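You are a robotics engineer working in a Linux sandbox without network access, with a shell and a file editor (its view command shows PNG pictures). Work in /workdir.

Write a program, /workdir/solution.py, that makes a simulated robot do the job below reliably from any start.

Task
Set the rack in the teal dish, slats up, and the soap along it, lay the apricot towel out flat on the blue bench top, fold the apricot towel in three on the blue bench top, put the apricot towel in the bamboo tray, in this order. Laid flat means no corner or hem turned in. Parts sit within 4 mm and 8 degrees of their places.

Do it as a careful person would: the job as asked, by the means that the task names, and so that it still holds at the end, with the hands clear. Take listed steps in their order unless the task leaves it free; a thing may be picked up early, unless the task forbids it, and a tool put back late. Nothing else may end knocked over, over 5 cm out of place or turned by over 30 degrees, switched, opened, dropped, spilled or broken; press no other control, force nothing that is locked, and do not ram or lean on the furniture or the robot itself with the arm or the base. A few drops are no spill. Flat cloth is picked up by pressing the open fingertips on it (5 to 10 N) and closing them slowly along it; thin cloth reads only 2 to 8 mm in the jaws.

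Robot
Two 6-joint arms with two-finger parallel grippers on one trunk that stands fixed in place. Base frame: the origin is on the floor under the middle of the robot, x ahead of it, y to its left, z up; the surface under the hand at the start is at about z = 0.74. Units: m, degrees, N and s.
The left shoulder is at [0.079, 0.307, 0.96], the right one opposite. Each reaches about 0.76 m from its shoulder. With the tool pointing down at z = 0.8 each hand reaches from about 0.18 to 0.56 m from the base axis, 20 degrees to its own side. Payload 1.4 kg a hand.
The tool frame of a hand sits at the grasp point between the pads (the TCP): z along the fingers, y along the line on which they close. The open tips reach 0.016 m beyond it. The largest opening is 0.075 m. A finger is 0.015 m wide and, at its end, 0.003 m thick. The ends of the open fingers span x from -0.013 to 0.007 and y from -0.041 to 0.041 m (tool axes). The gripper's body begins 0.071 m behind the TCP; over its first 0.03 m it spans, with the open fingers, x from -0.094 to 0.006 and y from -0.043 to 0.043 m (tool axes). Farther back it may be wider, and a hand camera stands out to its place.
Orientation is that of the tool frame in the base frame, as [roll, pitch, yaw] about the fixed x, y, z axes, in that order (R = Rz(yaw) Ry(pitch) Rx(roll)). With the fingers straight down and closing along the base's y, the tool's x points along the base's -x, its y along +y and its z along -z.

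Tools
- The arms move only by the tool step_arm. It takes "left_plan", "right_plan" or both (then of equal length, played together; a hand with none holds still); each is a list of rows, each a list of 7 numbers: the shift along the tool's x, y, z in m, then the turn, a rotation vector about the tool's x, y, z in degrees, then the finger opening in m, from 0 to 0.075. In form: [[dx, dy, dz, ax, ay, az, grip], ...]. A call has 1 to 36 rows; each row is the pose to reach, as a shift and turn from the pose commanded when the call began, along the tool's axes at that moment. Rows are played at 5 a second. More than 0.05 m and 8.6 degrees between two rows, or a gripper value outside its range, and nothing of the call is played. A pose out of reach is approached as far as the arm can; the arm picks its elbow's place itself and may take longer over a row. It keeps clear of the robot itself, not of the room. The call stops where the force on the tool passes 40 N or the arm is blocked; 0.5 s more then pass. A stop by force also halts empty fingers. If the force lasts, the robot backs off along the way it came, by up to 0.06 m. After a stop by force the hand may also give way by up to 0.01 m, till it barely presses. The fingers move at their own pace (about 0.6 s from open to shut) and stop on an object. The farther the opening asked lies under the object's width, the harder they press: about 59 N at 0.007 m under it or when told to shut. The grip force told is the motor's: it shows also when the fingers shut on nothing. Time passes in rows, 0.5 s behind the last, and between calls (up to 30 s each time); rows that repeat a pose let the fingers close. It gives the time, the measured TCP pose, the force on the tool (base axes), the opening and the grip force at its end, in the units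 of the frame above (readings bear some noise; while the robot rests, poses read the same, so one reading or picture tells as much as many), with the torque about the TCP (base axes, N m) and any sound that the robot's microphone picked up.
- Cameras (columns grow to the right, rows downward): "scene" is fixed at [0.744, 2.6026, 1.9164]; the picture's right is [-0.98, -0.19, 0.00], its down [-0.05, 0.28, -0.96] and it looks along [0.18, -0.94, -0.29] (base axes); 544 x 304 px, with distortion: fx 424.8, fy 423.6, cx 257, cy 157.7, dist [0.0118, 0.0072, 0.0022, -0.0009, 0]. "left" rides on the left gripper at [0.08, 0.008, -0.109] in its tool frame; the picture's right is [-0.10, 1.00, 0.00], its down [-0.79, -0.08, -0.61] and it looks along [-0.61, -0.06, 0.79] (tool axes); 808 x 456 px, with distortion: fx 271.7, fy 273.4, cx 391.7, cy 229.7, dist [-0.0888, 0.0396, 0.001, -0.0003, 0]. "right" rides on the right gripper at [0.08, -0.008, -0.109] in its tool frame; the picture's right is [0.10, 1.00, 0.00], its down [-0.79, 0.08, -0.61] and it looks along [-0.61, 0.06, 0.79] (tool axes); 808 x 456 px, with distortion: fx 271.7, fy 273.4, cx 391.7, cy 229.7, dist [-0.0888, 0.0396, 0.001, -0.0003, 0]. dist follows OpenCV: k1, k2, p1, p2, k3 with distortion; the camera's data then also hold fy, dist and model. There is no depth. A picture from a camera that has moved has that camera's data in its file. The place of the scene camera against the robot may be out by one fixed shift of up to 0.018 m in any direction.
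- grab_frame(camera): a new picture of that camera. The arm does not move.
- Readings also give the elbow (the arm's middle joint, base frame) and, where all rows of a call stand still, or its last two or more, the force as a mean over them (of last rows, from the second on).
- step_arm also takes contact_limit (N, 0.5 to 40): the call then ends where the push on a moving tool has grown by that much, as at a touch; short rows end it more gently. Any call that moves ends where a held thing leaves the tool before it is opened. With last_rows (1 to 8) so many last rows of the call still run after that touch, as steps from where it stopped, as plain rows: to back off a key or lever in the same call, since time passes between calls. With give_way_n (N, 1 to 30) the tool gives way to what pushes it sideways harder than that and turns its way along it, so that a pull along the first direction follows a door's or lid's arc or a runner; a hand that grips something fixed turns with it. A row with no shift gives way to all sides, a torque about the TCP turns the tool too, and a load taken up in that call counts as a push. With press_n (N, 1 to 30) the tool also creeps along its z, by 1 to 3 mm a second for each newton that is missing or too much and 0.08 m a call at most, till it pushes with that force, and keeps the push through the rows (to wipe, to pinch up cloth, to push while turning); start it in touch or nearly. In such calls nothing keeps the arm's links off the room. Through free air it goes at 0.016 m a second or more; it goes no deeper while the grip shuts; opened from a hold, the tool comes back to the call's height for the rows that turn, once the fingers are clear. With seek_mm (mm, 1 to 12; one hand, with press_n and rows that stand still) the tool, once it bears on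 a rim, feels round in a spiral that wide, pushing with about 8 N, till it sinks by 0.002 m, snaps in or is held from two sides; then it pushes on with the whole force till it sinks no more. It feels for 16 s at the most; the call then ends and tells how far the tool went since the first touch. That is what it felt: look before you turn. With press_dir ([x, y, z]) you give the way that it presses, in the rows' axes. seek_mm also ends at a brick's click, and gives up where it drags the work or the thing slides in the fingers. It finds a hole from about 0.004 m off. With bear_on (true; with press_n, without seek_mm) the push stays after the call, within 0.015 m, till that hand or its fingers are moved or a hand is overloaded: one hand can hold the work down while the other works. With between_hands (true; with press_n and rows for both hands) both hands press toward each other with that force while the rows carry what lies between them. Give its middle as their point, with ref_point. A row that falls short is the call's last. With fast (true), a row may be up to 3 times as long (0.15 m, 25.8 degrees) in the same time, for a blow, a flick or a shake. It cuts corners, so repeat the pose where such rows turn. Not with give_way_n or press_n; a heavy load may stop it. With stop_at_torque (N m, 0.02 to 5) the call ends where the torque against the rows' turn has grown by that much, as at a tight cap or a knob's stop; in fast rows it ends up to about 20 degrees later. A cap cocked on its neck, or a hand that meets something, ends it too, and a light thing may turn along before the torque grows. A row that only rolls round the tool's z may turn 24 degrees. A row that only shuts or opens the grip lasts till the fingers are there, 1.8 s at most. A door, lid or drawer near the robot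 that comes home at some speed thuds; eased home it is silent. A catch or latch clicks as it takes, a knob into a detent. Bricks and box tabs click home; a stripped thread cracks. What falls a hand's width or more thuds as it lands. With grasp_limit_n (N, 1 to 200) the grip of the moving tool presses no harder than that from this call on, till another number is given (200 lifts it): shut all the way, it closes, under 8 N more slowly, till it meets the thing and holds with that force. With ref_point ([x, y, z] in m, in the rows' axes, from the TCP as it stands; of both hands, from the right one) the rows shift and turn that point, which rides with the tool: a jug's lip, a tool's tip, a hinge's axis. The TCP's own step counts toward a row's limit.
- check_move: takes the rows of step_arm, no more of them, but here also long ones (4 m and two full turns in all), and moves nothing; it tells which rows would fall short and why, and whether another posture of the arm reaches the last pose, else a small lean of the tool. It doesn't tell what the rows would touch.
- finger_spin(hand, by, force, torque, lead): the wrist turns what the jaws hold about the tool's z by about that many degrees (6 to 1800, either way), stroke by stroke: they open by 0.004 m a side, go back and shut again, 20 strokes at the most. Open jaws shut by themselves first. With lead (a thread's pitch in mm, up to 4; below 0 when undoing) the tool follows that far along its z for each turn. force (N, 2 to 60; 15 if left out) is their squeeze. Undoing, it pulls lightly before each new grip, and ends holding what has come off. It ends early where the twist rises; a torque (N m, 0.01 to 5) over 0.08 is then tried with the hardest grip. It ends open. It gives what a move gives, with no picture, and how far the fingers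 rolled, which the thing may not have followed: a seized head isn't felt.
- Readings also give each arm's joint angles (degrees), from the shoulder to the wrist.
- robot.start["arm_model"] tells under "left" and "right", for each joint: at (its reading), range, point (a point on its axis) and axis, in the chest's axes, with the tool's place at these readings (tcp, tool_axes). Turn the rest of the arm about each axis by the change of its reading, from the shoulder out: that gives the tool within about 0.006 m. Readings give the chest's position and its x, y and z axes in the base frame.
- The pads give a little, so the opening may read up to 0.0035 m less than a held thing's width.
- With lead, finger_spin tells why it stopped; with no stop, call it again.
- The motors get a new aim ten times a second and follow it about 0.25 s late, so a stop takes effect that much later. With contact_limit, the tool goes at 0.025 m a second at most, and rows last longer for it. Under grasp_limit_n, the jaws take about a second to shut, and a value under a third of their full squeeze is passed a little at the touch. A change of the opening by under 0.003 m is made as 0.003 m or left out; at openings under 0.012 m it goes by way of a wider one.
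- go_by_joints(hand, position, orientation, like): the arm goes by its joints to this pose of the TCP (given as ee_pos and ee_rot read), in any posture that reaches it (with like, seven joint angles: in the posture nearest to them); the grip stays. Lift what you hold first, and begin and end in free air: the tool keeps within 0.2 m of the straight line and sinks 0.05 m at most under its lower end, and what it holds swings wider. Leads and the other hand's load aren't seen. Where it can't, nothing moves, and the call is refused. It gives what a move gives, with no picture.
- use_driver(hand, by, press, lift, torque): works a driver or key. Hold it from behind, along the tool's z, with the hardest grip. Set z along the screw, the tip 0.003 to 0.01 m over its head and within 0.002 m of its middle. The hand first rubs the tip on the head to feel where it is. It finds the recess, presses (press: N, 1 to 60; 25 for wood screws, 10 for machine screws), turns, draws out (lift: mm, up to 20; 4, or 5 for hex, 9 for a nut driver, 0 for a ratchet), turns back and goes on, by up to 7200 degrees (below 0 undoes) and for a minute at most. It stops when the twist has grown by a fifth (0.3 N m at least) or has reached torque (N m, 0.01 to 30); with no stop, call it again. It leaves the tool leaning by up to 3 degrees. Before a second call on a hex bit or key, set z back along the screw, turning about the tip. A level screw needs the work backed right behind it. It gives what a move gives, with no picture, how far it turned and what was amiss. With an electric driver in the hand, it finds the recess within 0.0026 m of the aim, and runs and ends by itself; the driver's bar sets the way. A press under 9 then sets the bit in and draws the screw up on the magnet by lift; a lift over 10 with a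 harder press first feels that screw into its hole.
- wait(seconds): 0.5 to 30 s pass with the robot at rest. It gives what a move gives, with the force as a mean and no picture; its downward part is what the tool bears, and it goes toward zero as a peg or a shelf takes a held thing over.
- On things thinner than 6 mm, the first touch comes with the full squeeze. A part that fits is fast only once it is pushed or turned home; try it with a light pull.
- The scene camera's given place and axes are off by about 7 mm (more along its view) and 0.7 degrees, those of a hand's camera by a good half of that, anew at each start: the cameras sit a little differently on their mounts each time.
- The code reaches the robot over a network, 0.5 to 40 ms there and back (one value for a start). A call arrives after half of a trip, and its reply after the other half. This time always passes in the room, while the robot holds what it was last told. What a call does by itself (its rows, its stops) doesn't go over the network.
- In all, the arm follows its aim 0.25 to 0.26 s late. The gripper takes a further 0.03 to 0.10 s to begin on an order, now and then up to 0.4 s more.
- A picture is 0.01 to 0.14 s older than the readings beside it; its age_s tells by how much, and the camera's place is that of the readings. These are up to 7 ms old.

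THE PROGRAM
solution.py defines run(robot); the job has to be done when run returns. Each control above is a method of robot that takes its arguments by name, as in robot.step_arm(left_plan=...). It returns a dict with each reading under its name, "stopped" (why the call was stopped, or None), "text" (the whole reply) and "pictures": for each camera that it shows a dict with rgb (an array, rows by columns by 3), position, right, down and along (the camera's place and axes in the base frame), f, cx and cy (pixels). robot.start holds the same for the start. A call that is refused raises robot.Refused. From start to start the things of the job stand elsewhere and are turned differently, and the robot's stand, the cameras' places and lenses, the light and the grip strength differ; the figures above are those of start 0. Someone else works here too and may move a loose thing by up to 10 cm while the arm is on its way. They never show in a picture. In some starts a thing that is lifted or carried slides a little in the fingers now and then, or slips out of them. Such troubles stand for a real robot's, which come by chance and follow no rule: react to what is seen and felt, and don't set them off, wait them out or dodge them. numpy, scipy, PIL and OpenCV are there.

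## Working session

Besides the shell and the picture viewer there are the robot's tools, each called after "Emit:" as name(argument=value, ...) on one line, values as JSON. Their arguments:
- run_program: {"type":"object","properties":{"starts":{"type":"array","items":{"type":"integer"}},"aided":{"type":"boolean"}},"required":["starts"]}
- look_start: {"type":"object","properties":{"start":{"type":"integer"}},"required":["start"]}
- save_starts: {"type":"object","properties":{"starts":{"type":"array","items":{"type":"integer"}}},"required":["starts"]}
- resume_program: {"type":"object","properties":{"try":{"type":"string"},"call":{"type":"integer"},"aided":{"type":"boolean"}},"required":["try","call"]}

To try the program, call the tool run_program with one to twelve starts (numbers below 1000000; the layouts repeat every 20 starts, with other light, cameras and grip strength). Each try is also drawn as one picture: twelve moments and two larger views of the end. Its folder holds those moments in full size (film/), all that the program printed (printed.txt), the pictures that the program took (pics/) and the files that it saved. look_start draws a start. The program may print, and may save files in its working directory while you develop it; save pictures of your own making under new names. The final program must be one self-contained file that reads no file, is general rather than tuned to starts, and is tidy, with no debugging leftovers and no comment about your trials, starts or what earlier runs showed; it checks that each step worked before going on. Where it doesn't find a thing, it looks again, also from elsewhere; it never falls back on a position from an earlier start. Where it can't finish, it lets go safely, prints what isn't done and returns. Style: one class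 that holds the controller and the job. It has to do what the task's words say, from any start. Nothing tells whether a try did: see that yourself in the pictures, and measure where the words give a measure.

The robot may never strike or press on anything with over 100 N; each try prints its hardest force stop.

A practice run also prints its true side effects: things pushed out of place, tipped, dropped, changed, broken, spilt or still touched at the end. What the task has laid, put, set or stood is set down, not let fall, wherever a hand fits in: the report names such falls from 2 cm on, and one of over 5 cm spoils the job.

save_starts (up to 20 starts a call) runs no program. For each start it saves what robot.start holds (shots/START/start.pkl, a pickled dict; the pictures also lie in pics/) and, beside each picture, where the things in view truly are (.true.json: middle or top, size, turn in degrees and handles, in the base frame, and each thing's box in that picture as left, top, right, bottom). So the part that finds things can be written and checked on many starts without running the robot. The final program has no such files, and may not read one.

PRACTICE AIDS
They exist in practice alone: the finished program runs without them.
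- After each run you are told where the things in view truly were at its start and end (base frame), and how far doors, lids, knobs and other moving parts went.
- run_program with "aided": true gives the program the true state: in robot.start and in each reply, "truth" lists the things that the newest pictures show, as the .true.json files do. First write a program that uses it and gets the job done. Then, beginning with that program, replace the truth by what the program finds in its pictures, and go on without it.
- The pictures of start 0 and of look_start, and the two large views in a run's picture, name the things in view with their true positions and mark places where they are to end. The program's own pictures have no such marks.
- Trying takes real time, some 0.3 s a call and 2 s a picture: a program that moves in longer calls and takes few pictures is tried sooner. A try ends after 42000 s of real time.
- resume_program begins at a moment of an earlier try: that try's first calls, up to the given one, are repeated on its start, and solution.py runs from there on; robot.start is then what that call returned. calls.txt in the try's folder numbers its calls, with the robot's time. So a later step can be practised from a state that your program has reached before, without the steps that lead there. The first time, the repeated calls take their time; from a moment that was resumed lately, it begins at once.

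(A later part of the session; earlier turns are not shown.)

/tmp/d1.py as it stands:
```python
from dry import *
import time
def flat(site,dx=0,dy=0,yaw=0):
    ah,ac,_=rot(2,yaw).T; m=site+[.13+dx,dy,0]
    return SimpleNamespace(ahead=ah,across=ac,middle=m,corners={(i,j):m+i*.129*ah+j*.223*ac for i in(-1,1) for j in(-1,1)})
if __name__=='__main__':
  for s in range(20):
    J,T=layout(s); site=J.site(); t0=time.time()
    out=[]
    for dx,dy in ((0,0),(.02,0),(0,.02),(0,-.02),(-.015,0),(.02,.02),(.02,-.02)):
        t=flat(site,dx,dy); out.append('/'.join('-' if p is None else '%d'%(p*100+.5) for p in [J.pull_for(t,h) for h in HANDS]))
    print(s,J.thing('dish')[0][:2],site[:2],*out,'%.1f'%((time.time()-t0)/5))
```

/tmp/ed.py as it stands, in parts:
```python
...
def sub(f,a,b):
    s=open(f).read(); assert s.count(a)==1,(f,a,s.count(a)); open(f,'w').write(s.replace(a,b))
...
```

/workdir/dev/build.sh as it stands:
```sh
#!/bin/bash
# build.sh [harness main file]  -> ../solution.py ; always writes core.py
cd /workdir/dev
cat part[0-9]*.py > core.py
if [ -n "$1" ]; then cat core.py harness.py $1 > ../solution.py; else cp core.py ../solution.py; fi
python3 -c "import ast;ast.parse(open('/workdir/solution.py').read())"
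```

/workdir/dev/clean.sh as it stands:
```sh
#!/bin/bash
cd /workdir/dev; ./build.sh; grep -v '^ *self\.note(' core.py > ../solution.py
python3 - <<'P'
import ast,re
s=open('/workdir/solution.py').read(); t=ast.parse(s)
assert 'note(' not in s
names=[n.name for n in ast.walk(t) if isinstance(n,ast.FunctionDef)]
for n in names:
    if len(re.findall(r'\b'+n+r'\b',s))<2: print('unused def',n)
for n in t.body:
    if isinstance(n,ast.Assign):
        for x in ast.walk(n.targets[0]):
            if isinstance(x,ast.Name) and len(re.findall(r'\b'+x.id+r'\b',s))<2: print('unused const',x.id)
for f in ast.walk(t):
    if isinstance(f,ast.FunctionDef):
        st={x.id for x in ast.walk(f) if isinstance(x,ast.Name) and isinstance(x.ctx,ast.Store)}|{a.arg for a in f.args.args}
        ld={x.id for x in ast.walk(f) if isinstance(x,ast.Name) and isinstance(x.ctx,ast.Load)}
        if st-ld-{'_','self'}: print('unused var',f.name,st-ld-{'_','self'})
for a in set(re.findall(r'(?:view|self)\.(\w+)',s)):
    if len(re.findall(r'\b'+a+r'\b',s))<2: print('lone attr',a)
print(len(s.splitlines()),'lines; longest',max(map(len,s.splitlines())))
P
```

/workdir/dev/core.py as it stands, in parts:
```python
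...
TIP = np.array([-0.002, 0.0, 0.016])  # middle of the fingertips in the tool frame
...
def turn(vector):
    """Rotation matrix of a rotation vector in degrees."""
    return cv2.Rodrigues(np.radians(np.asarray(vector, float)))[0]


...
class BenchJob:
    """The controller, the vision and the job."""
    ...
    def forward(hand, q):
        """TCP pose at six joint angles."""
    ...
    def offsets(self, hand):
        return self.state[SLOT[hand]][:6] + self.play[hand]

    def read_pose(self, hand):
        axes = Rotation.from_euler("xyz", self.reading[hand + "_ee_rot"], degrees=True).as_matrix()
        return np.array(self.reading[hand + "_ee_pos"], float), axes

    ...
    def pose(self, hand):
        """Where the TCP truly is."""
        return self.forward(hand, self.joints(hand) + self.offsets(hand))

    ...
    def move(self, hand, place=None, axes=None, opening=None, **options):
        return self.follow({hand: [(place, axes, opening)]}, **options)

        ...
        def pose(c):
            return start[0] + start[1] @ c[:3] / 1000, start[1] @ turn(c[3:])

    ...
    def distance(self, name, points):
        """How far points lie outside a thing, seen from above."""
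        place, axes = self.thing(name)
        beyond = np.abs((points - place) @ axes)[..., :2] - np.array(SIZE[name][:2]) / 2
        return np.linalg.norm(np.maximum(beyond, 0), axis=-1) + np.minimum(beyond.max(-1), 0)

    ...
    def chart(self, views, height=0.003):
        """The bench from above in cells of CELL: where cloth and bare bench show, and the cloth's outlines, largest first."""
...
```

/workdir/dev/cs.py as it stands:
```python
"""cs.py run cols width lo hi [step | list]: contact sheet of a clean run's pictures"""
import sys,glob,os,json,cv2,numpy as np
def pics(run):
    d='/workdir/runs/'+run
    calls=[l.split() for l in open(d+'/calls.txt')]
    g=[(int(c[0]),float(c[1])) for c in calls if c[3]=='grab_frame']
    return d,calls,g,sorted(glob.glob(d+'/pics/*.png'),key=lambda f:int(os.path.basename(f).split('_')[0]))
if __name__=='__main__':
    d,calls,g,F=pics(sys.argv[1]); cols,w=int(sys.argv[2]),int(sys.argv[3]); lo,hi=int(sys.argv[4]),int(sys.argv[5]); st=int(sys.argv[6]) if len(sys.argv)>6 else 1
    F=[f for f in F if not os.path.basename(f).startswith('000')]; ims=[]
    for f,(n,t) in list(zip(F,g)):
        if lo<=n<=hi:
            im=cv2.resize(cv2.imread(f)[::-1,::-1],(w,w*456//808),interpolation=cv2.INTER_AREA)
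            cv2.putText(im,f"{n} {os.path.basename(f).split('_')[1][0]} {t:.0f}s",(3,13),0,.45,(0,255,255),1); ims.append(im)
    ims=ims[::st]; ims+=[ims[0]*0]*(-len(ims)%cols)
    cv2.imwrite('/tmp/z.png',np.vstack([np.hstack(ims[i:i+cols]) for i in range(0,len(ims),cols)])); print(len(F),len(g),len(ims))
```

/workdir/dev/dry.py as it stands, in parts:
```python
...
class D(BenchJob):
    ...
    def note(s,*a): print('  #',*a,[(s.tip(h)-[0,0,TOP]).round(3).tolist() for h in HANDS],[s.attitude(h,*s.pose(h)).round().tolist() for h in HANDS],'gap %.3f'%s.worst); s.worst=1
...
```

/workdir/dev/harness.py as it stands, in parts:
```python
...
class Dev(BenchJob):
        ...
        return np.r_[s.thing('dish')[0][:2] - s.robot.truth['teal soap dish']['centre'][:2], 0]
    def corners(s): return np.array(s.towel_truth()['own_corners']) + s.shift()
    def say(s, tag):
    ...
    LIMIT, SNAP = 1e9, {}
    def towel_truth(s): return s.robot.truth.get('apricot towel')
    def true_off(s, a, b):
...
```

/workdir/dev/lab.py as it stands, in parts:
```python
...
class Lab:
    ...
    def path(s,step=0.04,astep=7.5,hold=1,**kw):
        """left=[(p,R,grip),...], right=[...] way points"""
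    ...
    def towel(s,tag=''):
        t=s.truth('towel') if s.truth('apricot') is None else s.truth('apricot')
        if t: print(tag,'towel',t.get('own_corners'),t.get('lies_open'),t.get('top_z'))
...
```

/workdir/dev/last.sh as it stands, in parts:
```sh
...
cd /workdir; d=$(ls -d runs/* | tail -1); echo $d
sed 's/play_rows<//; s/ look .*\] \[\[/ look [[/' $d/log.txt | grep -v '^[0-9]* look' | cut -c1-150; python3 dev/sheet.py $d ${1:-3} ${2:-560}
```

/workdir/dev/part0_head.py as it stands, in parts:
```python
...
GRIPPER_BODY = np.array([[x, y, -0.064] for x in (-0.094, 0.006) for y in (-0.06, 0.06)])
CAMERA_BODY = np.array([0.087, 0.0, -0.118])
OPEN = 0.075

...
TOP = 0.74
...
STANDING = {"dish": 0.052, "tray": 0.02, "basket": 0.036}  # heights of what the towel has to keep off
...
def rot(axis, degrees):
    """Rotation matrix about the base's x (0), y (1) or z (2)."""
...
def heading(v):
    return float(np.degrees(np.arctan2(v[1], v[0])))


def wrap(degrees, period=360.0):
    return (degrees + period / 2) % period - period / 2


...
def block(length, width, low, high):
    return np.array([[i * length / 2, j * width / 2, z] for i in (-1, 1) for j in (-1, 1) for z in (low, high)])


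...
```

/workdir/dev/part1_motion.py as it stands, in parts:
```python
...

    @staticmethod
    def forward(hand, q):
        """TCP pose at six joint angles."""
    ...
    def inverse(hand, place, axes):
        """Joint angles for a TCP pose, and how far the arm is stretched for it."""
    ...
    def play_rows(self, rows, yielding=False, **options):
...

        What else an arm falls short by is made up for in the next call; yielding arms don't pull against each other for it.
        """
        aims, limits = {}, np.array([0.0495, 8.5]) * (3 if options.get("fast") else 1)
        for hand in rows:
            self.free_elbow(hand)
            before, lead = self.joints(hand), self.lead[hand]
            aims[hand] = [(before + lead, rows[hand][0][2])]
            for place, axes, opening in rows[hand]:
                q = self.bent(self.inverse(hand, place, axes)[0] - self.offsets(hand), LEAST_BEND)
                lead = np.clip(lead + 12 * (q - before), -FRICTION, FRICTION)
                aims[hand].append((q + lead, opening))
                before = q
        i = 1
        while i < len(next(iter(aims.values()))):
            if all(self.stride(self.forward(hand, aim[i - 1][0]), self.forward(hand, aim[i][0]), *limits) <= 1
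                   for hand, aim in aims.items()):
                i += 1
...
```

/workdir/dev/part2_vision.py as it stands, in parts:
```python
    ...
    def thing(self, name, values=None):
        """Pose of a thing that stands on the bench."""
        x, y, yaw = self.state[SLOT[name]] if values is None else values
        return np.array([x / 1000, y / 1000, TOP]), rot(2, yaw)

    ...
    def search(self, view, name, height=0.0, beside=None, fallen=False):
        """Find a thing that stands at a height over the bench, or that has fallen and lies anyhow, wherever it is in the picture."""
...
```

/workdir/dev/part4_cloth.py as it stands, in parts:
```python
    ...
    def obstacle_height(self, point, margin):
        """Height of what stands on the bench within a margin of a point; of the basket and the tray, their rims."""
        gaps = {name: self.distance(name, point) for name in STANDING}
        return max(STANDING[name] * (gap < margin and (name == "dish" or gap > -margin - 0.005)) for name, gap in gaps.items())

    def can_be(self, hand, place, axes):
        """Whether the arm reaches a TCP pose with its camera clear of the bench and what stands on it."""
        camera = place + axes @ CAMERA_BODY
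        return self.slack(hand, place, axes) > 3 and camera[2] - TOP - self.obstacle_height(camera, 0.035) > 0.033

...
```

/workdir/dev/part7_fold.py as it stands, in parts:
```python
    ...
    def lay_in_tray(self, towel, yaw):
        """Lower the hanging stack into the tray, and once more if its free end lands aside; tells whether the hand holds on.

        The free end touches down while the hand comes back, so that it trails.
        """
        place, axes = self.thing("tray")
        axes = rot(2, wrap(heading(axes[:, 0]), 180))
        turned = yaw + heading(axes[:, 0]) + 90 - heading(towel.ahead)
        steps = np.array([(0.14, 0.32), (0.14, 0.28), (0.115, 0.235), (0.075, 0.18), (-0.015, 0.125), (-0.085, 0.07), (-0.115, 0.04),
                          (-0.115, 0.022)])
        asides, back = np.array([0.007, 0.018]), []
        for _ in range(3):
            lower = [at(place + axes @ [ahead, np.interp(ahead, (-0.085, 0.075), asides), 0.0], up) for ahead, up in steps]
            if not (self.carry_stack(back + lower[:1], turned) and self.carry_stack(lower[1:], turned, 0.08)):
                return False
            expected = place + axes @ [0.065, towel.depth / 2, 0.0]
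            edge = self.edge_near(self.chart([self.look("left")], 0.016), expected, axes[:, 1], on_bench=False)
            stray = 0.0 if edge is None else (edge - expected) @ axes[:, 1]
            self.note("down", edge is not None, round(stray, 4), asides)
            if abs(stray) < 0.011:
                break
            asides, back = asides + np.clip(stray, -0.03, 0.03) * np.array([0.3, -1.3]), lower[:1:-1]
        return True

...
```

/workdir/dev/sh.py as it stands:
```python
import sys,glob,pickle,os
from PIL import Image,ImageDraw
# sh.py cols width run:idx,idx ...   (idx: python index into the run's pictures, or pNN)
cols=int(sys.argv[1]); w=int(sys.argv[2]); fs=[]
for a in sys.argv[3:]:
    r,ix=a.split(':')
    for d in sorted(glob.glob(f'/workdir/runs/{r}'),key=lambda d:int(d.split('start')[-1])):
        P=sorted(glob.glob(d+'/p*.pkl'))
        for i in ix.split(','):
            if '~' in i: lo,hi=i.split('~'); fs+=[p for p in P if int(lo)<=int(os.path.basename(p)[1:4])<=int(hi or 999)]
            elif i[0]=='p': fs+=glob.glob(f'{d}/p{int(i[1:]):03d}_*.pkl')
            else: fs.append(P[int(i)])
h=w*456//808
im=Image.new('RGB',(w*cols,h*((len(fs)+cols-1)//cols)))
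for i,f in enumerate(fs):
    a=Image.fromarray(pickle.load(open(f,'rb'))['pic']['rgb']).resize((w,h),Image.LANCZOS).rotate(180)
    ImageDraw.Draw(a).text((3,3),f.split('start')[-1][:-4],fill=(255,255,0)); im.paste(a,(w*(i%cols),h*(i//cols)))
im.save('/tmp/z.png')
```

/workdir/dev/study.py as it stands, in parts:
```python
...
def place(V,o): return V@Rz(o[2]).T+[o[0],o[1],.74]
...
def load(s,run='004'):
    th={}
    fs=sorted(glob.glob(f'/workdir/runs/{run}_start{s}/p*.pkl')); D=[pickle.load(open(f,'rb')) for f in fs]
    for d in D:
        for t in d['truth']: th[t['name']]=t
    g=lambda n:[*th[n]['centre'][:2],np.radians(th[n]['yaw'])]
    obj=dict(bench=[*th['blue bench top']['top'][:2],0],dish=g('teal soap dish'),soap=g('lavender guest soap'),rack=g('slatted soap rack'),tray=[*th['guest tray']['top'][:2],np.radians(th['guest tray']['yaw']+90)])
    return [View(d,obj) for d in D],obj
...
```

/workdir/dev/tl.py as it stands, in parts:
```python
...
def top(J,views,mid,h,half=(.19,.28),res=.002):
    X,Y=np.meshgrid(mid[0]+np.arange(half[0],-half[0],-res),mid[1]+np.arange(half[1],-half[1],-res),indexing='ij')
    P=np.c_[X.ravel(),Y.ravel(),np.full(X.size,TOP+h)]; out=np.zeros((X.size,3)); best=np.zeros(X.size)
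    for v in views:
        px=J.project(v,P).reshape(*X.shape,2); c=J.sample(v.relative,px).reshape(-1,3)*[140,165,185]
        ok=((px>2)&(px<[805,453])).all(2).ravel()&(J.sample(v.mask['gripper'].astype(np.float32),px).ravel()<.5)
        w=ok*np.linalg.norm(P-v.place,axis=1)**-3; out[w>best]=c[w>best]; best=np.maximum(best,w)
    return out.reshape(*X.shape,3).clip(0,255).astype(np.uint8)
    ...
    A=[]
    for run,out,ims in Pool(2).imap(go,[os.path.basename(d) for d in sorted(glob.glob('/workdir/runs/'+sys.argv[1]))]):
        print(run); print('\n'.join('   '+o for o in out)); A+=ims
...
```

View /tmp/z.png

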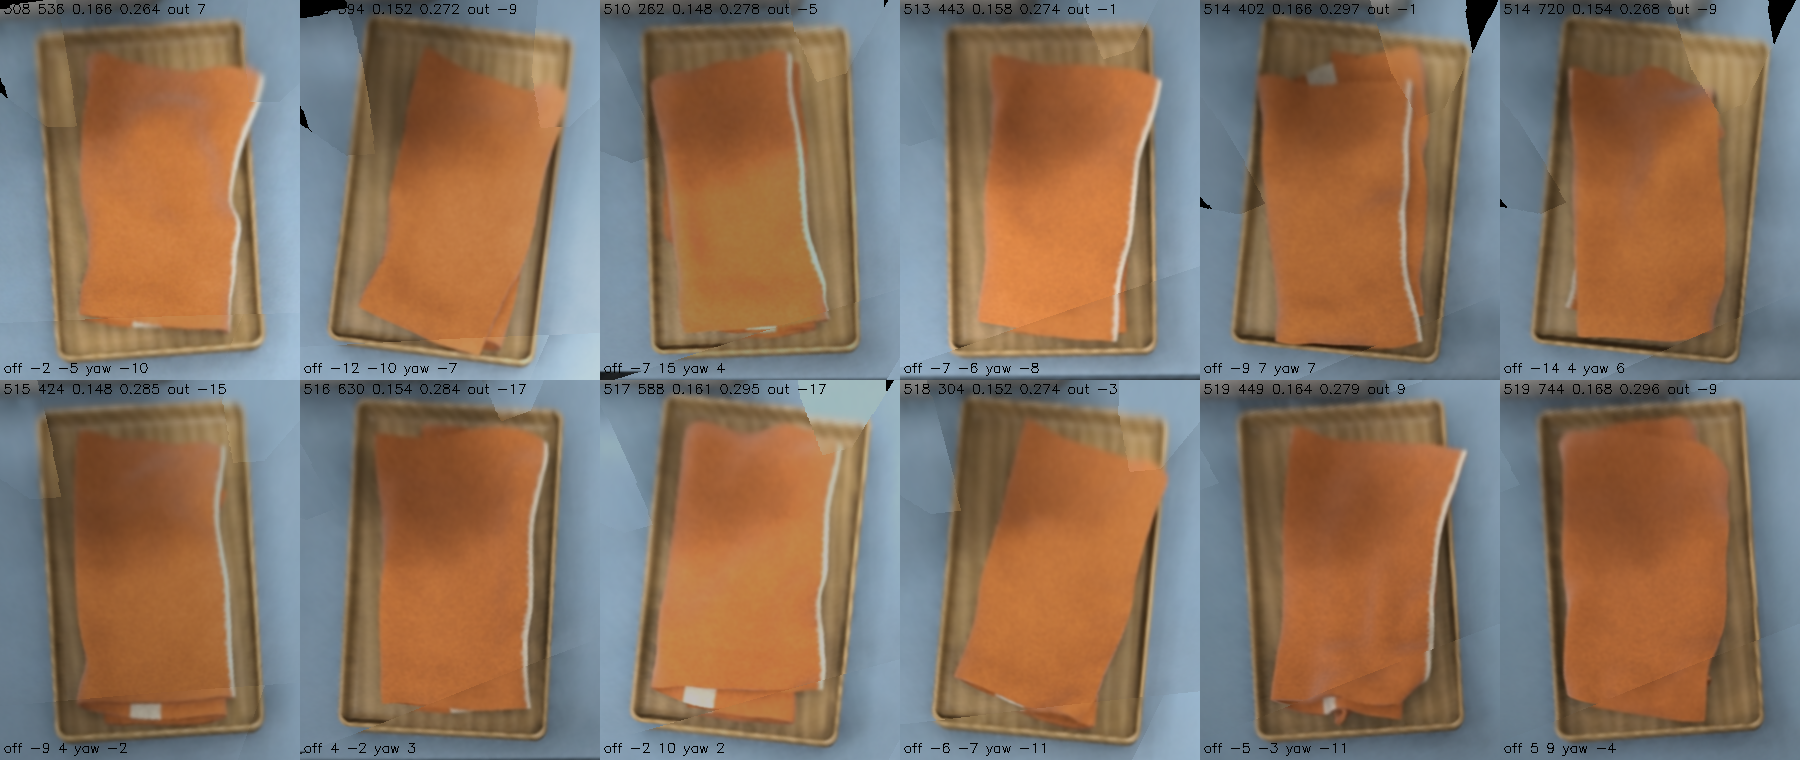

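```bash
cd /workdir/dev; export PYTHONPATH=$PYTHONPATH:.:/tmp; cat > /tmp/v4.py <<'E'
from tl import *
import re
rows=[]
for d in sorted(glob.glob('/workdir/runs/'+sys.argv[1])):
    run=os.path.basename(d); L=open(d+'/log.txt').read().splitlines()
    for i,l in enumerate(L):
        if '## down' in l:
            n=int(l.split()[2]); J,v,TT=load(run,n); c=J.chart([v],.016)
            p,R=J.thing('tray'); R=rot(2,wrap(heading(R[:,0]),180))
            im=np.ascontiguousarray(top(J,[v],p,.016,(.19,.15),.001)[...,::-1])
            P=lambda q:np.c_[(p[1]+.15-q[:,1])*1000,(p[0]+.19-q[:,0])*1000].round().astype(np.int32)
            for o in c.outlines: cv2.polylines(im,[P(o)],True,(0,0,255),1)
            T=TT['apricot towel']; sh=np.r_[J.thing('tray')[0][:2]-TT['bamboo tray']['centre'][:2],0]
            for k in np.array(T['own_corners'])+sh: cv2.circle(im,tuple(P(k[None])[0].tolist()),3,(255,0,0),-1)
            cv2.polylines(im,[P(np.array(T['corners'])+sh)],True,(255,0,0),1)
            cv2.polylines(im,[P(block(.329,.209,0,0)[[0,2,6,4]]@R.T+p)],True,(0,255,0),1)
            w=l.split(); cv2.putText(im,f'{run[-3:]} {n} {w[3][0]} {w[4]} '+re.search(r'\[(.*?)\]',l).group(1),(3,13),0,.45,(0,255,255),1); rows.append(cv2.resize(im[:380,:300],(240,304),interpolation=cv2.INTER_AREA))
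ims=rows; ims+=[ims[0]*0]*(-len(ims)%8); cv2.imwrite('/tmp/z.png',np.vstack([np.hstack(ims[i:i+8]) for i in range(0,len(ims),8)]))
E
python3 /tmp/v4.py '044*'
```

```text
(no output)
```

View /tmp/z.png

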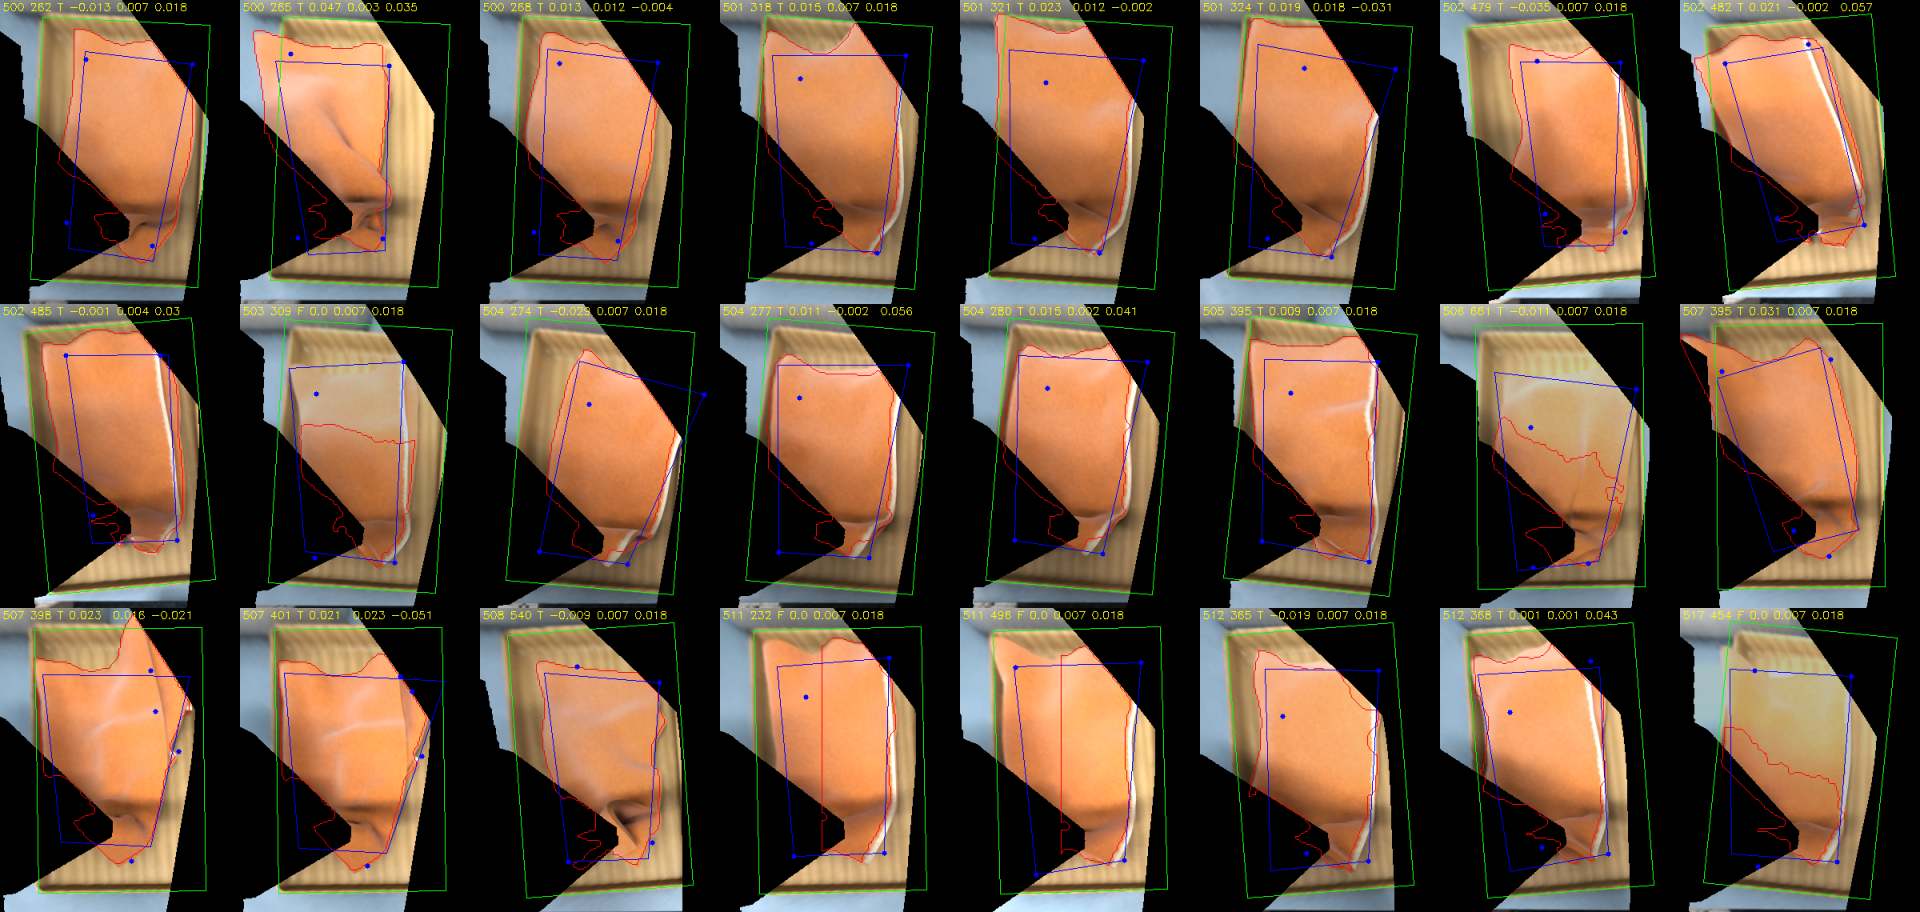

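```bash
cd /workdir/dev; export PYTHONPATH=$PYTHONPATH:.:/tmp; python3 - <<'E'
from ed import *
sub('part7_fold.py','''            stray = 0.0 if edge is None else (edge - expected) @ axes[:, 1]
            self.note("down", edge is not None, round(stray, 4), asides)
            if abs(stray) < 0.011:
                break
            asides, back = asides + np.clip(stray, -0.03, 0.03) * np.array([0.3, -1.3]), lower[:1:-1]
''','''            stray = 0.0 if edge is None else (edge - expected) @ axes[:, 1]
            self.note("down", edge is not None, round(stray, 4), asides)
            if abs(stray) < 0.026:
                break
            asides, back = asides + np.sign(stray) * np.array([0.005, -0.025]), lower[:1:-1]
''')
sub('part7_fold.py','expected = place + axes @ [0.065, towel.depth / 2, 0.0]','expected = place + axes @ [0.065, towel.depth / 2 + 0.007, 0.0]')
sub('part1_motion.py','''            for place, axes, opening in rows[hand]:
                q = self.bent(self.inverse(hand, place, axes)[0]''','''            for (place, axes, opening), lift in zip(rows[hand], self.lifts_over_soap(rows[hand])):
                q = self.bent(self.inverse(hand, place + [0, 0, lift], axes)[0]''')
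sub('part1_motion.py','''    @staticmethod
    def bent(q, least):''','''    def lifts_over_soap(self, rows):
        """By how much each row is raised, so that the hand's camera passes over the soap once that is in its place."""
        cameras = np.array([place + axes @ CAMERA_BODY for place, axes, _ in rows])
        over = (self.distance("dish", cameras) < 0.03) & ("soap" not in self.on_bench) & (self.steps_done > 1)
        lacks, count = over * (TOP + STANDING["dish"] + CAMERA_CLEAR - cameras[:, 2]), np.arange(len(rows))
        lifts = np.max(lacks - 0.012 * np.abs(count - count[:, None]), 1)
        return np.maximum(0.0, np.r_[lifts[:-1], lacks[-1]])

    @staticmethod
    def bent(q, least):''')
sub('part1_motion.py',' & ("soap" not in self.on_bench) & (self.steps_done > 1)',' & (self.steps_done > 1)')
sub('part0_head.py','CAMERA_BODY = np.array([0.087, 0.0, -0.118])\n','CAMERA_BODY, CAMERA_CLEAR = np.array([0.087, 0.0, -0.118]), 0.033  # its middle, and how high that stays over things\n')
sub('part4_cloth.py','self.obstacle_height(camera, 0.035) > 0.033','self.obstacle_height(camera, 0.035) > CAMERA_CLEAR')
E
./build.sh; cat > /tmp/k4.py <<'E'
import pickle,glob,sys,os,numpy as np
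for d in sorted(glob.glob('/workdir/runs/'+sys.argv[1])):
    last=None; out=[]
    for f in sorted(glob.glob(d+'/p[0-9]*_[lr]*.pkl'),key=lambda f:int(os.path.basename(f)[1:].split('_')[0])):
        p=pickle.load(open(f,'rb')); T=p['truth']
        now={k:np.array(T[k]['centre']) for k in ('teal soap dish','bamboo tray','towel basket') if k in T}
        if last:
            for k in now:
                if k in last and np.linalg.norm(now[k]-last[k])>.0035: out.append(f"{lf}>{os.path.basename(f)[1:-4]} {k.split()[-1]} {((now[k]-last[k])*1e3).round().astype(int)}")
        last,lf=now,os.path.basename(f)[1:4]
    print(os.path.basename(d),*out)
E
python3 /tmp/k4.py '044*'; cat dry.py | head -60
```

```text
044_start500
044_start501
044_start502
044_start503
044_start504
044_start505
044_start506
044_start507 041>044_right dish [-22  -5   0]
044_start508
044_start511
044_start512
044_start517
# kinematic dry run of an experiment: dry.py file layout
from lay import *
import guard,traceback,sys
def log(*a): print('  ',*a)
class D(BenchJob):
    worst=1
    def note(s,*a): print('  #',*a,[(s.tip(h)-[0,0,TOP]).round(3).tolist() for h in HANDS],[s.attitude(h,*s.pose(h)).round().tolist() for h in HANDS],'gap %.3f'%s.worst); s.worst=1
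    def look(s,h): return None
    def step(s,**k):
        P={h:s.read_pose(h) for h in HANDS}; n=max(len(k.get(h+'_plan',[])) for h in HANDS)
        g,who=min(guard.gap(*[(P[h][0]+P[h][1]@k[h+'_plan'][i][:3],P[h][1]@turn(k[h+'_plan'][i][3:6])) if h+'_plan' in k else P[h] for h in HANDS],True) for i in range(n))
        s.worst=min(s.worst,g); s.rows=getattr(s,'rows',0)+n+2.5
        if g<.012: print('   GUARD',round(g,3),[int(w) for w in who],[f.name for f in traceback.extract_stack()[-6:-2]])
        for h in HANDS:
            if h+'_plan' in k:
                p0,r0=s.read_pose(h); worst=99; low=1
                for r in k[h+'_plan']:
                    p,R=p0+r0@r[:3],r0@turn(r[3:6]); q,st=s.inverse(h,p,R); worst=min(worst,(q-JOINT_LOW).min(),(JOINT_HIGH-q).min(),(FULL_STRETCH-st)*1e3)
                    c=p+R@CAMERA_BODY; low=min(low,c[2]-TOP-s.obstacle_height(c,.025))
                if worst<1: print('   SHORT',h,round(worst,1),q.round(),[f.name for f in traceback.extract_stack()[-6:-2]])
                if low<.025: print('   CAMERA',h,round(low,3),[f.name for f in traceback.extract_stack()[-6:-2]])
                if 'press_n' in k: p=p-[0,0,min(.03,s.tip(h)[2]-TOP-.003)]
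                s.reading[h+'_ee_pos']=p; s.reading[h+'_ee_rot']=Rotation.from_matrix(R).as_euler('xyz',degrees=True); s.reading[h+'_gripper_width']=max(r[6],.003); s.lead[h]=np.zeros(6)
if __name__=='__main__':
    exec(open(sys.argv[1]).read()); snap=lambda J,h,t:J.note(t)
    J,T=layout(7,D); J.corners=lambda:np.array([[495,-174,748],[754,-189,743],[754,258,743],[506,256,744]])/1e3
    J.follow({h:[(*J.air_pose(h,at((.52,.04+.19*SIDE[h]),.02)),0.)] for h in HANDS}); main(J); print('sim',J.rows/5)
```

```bash
cd /workdir/dev; sed -n '1,200p' ../runs/044_start507/log.txt | sed 's/play_rows<//' | awk '$1>=28 && $1<=56 || /^ /' | head -50 | cut -c1-170;  python3 sh.py 4 390 '044_start507:30~52'; cat /tmp/d4.py
```

```text
    held rack est [-3.9  0.6 39.4] -0.4 2 true [-5  1 41] 0 1
    held rack est [-2.3  1.  23.4] 0.0 1 true [-3  2 25] 1 2
28 28.1 move<settle 1 R[ 0.43  -0.026  0.034] w0.0491 F[-2.3, -1.8, 0.2] 
29 28.8 move<settle 1 R[ 0.431 -0.028  0.033] w0.0491 F[-4.6, -3.4, 0.5] 
30 29.6 move<settle 1 R[ 0.432 -0.025  0.027] w0.0491 F[2.4, 3.6, 2.7] 
31 30.3 move<settle 1 R[ 0.432 -0.026  0.026] w0.0491 F[1.3, 2.2, 3.4] 
32 31.1 move<settle 1 R[ 0.432 -0.025  0.023] w0.0491 F[-3.9, -2.2, 4.3] 
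33 31.9 move<settle 1 R[ 0.433 -0.025  0.023] w0.0491 F[-2.5, 0.0, 4.7] 
34 32.6 move<settle 1 R[ 0.433 -0.026  0.022] w0.0491 F[-1.7, 0.4, 5.2] 
35 33.3 move<settle 1 R[ 0.432 -0.026  0.022] w0.0491 F[1.8, 2.9, 6.8] 
36 look right ['dish']
    held rack est [ 2.4  1.  13. ] 0.9 6 true [ 2  3 14] 1 8
37 34.2 move<settle 1 R[ 0.434 -0.024  0.021] w0.0491 F[3.6, 3.5, 4.2] 
38 34.9 move<settle 1 R[ 0.433 -0.024  0.021] w0.0491 F[-0.9, 0.1, 7.0] 
39 35.6 move<settle 1 R[ 0.433 -0.024  0.021] w0.0493 F[0.6, 0.8, 7.9] 
40 36.4 move<settle 1 R[ 0.431 -0.028  0.015] w0.0491 F[-2.7, -2.2, 5.6] 
41 look right ['dish']
    held rack est [ 1.2 -0.2  6.5] -1.2 1 true [1 0 8] -2 2
42 37.7 set_grip<release_part<put<seat 3 R[ 0.428 -0.033  0.01 ] w0.0602 F[0.2, -0.8, 2.1] 
43 39.6 release_part<put 7 R[ 0.419 -0.041  0.04 ] w0.0750 F[1.1, 0.2, -0.6] 
44 look right ['dish']
    seen rack est [2.5 0.2 6.4] 0.2 3 true [2 0 7] 0 0
45 40.7 move<pick 2 R[ 0.412 -0.031  0.056] w0.0660 F[-0.9, -0.5, -0.3] 
46 look right ['dish', 'soap']
    seen rack est [ 2.1 -0.4  7.1] -0.4 3 true [2 0 7] 0 0
47 41.8 move<settle 2 R[ 0.41  -0.032  0.039] w0.0660 F[1.3, 0.8, 1.1] 
48 42.5 move<settle 1 R[ 0.409 -0.033  0.029] w0.0660 F[-2.6, -3.2, -0.2] 
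49 43.2 move<settle 1 R[ 0.411 -0.034  0.03 ] w0.0660 F[0.2, -0.3, -1.0] 
50 44.6 move<close_on 2 R[ 0.411 -0.031  0.02 ] w0.0660 F[-2.8, -3.2, 1.3] 
51 45.4 move<settle 1 R[ 0.413 -0.032  0.018] w0.0660 F[0.2, 1.1, 0.7] 
52 46.1 move<settle 1 R[ 0.412 -0.03   0.018] w0.0660 F[1.6, 2.1, 0.1] 
53 46.8 move<settle 1 R[ 0.412 -0.034  0.017] w0.0660 F[2.0, 0.5, -0.2] 
54 47.5 move<settle 1 R[ 0.41  -0.032  0.017] w0.0660 F[0.3, -0.1, -0.2] 
55 50.1 set_grip<close_on<pick<seat 6 R[ 0.411 -0.03   0.018] w0.0493 F[0.0, -0.5, 0.3] 
56 50.8 move<pick 1 R[ 0.411 -0.03   0.056] w0.0493 F[-0.4, -1.6, -1.2] 
    held rack est [-0.6 -1.1 22.2] -0.7 1 true [-2  0 23] 0 0
    held rack est [ 0.4 -1.2  9.2] 0.0 1 true [ 0 -1 11] 0 1
    seen rack est [0.5 0.2 6.8] -2.1 3 true [0 1 7] -2 0
  ## SEAT 69 60 False [0 1 7] -2 0 | [ 37 173   4] 44 0
    held soap est [ 2.6  5.7 44.4] -0.5 0 true [ 2  5 46] 0 1
    held soap est [-0.9  1.5 38.6] -0.1 1 true [-2  1 39] 0 1
    held soap est [-0.   0.8 32. ] -0.1 1 true [-1  0 33] 0 1
    seen soap est [ 0.1  1.1 31. ] 0.2 2 true [ 0  0 30] 0 0
  ## SEAT 99 89 False [0 1 7] -2 0 | [ 0  0 30] 0 0
  ## round 99 {'left': None, 'right': None} [[445, -220, 29], [426, -399, 7], [599, -429, 42], [628, -241, 7]] 0.31
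  ## round 109 {'left': None, 'right': 'anywhere'} RA93 [[558, -108, 615], [567, -12, 471], [517, -88, 279], [484, -3, 298]] 0.11
  ## fresh [ 0.534 -0.046  0.178] C10 -49 0.036
  ## taken 125 0.329 LC16 RA92 [[561, -105, 521], [578, -12, 380], [565, -62, 182], [549, -40, 216]] 0.1
  ## round 128 {'left': 'hanging', 'right': None} LC15 [[443, 154, 3], [563, 191, 3], [585, 233, 295], [559, 205, 317]] 0.15
  ## fresh [0.43  0.02  0.237] B5 4 0.083
import sys; sys.path.insert(0,'/tmp')
from d1 import *
class E(D):
    quiet=True
    def note(s,*a):
        if not s.quiet: D.note(s,*a)
    def chart(s,v,h=0): return None
    def edge_near(s,c,p,o,on_bench=True): return p+.03*o
    def corners_in(s,c,b=0): return []
    def inspect(s,m,d,h=0):
        try: BenchJob.inspect(s,m,d,h)
        except AttributeError: pass
    @staticmethod
    def measure(c): return None
for s in [int(a) for a in sys.argv[2:]] or range(20):
    J,T=layout(s,E); J.quiet=sys.argv[1]=='q'; site=J.site(); t=flat(site); print('layout',s,site[:2])
    J.inspect(t.middle,.26); J.rows=0
    J.fold(t); print('  sim',J.rows/5,'gap %.3f'%J.worst)
```

View /tmp/z.png

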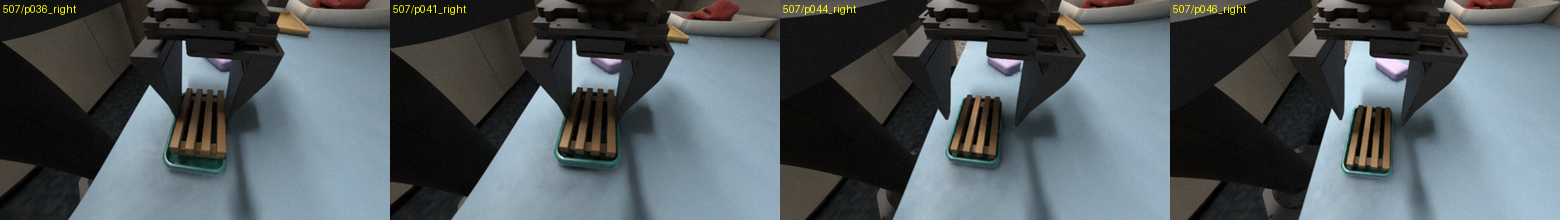

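```bash
cd /workdir/dev; export PYTHONPATH=$PYTHONPATH:.:/tmp; cat /tmp/d1.py | head -30; sed 's/    J.inspect(t.middle,.26); J.rows=0/    J.steps_done=3; J.inspect(t.middle,.26); J.rows=0/' /tmp/d4.py > /tmp/d4b.py; python3 /tmp/d4b.py q 2>&1 | cut -c1-150 | tr '\n' ' ' | sed 's/layout/\nlayout/g' | cut -c1-330
```

```text
from dry import *
import time
def flat(site,dx=0,dy=0,yaw=0):
    ah,ac,_=rot(2,yaw).T; m=site+[.13+dx,dy,0]
    return SimpleNamespace(ahead=ah,across=ac,middle=m,corners={(i,j):m+i*.129*ah+j*.223*ac for i in(-1,1) for j in(-1,1)})
if __name__=='__main__':
  for s in range(20):
    J,T=layout(s); site=J.site(); t0=time.time()
    out=[]
    for dx,dy in ((0,0),(.02,0),(0,.02),(0,-.02),(-.015,0),(.02,.02),(.02,-.02)):
        t=flat(site,dx,dy); out.append('/'.join('-' if p is None else '%d'%(p*100+.5) for p in [J.pull_for(t,h) for h in HANDS]))
    print(s,J.thing('dish')[0][:2],site[:2],*out,'%.1f'%((time.time()-t0)/5))

layout 0 [ 0.455 -0.007]   sim 57.6 gap 0.063 
layout 1 [0.44 0.1 ]   sim 58.6 gap 0.034 
layout 2 [ 0.44 -0.06]   sim 57.6 gap 0.070 
layout 3 [0.44 0.06]   sim 57.6 gap 0.042 
layout 4 [ 0.44 -0.06]   sim 57.6 gap 0.070 
layout 5 [0.515 0.138]   sim 59.4 gap 0.022 
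layout 6 [0.44 0.04]   sim 59.0 gap 0.021 
layout 7 [0.485 0.087]   sim 58.1 gap 0.069 
layout 8 [ 0.47  -0.077]   sim 57.4 gap 0.065 
layout 9 [ 0.44 -0.06]   sim 57.6 gap 0.070 
layout 10 [0.465 0.065]   sim 57.0 gap 0.042 
layout 11 [0.52  0.121]   sim 60.3 gap 0.023 
layout 12 [0.44 0.06]   sim 57.2 gap 0.046 
layout 13 [0.525 0.098]   sim 60.1 gap 0.039 
layout 14 [0.44 0.09]    CAMERA right 0.025 ['fold', 'take_end', 'take_corner', 'pinch']   sim 57.0 gap 0.071 
layout 15 [ 0.53  -0.068]   sim 58.3 gap 0.072 
layout 16 [0.51  0.108]   sim 60.1 gap 0.039 
layout 17 [0.44 0.07]   sim 59.2 gap 0.032 
layout 18 [0.44 0.03]   sim 58.4 gap 0.052 
layout 19 [0.515 0.093]   sim 60.1 gap 0.037 
```

```bash
cd /workdir/dev; export PYTHONPATH=$PYTHONPATH:.:/tmp; cat > /tmp/k5.py <<'E'
import pickle,sys,glob
sys.path.insert(0,'/workdir/dev')
from core import *
np.set_printoptions(precision=3,suppress=True)
for run,n in (('044_start503',270),('044_start512',326)):
    def ld(n):
        J=BenchJob.__new__(BenchJob); J.__dict__.update(pickle.load(open(f'/workdir/runs/{run}/st/{n}.pkl','rb'))); return J
    J=ld(n); end=ld(n+1).pose('left')
    def step(**k):
        p0,r0=J.read_pose('left'); off=J.offsets('left')
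        for r in k['left_plan']:
            p,R=J.forward('left',J.inverse('left',p0+r0@r[:3],r0@turn(r[3:6]))[0]+off); c=p+R@CAMERA_BODY; print('  ',(c[2]-TOP).round(3),J.distance('dish',c).round(3),((p+R@TIP)[2]-TOP).round(3))
    J.step=step; print(run); J.move('left',*end,pace=.012,hold=1)
E
python3 /tmp/k5.py
```

```text
044_start503
   0.086 0.019 0.033
   0.085 0.001 0.036
   0.085 -0.017 0.039
   0.085 -0.031 0.043
   0.085 -0.023 0.046
   0.085 -0.011 0.05
   0.085 0.003 0.053
   0.085 0.018 0.057
   0.058 0.031 0.03
   0.045 0.051 0.022
   0.033 0.048 0.008
044_start512
   0.083 0.011 0.025
   0.083 -0.007 0.029
   0.083 -0.025 0.033
   0.083 -0.021 0.037
   0.083 -0.004 0.042
   0.083 0.013 0.046
   0.083 0.028 0.051
   0.056 0.044 0.025
   0.032 0.044 0.001
```

```bash
cd /workdir/dev; ./clean.sh; cp ../solution.py clean45.py; mkdir -p old45; cp part*.py old45/; df -h /workdir | tail -1
```

```text
unused def __init__
1951 lines; longest 147
/dev/vda        252G   14G   68G  17% /
```

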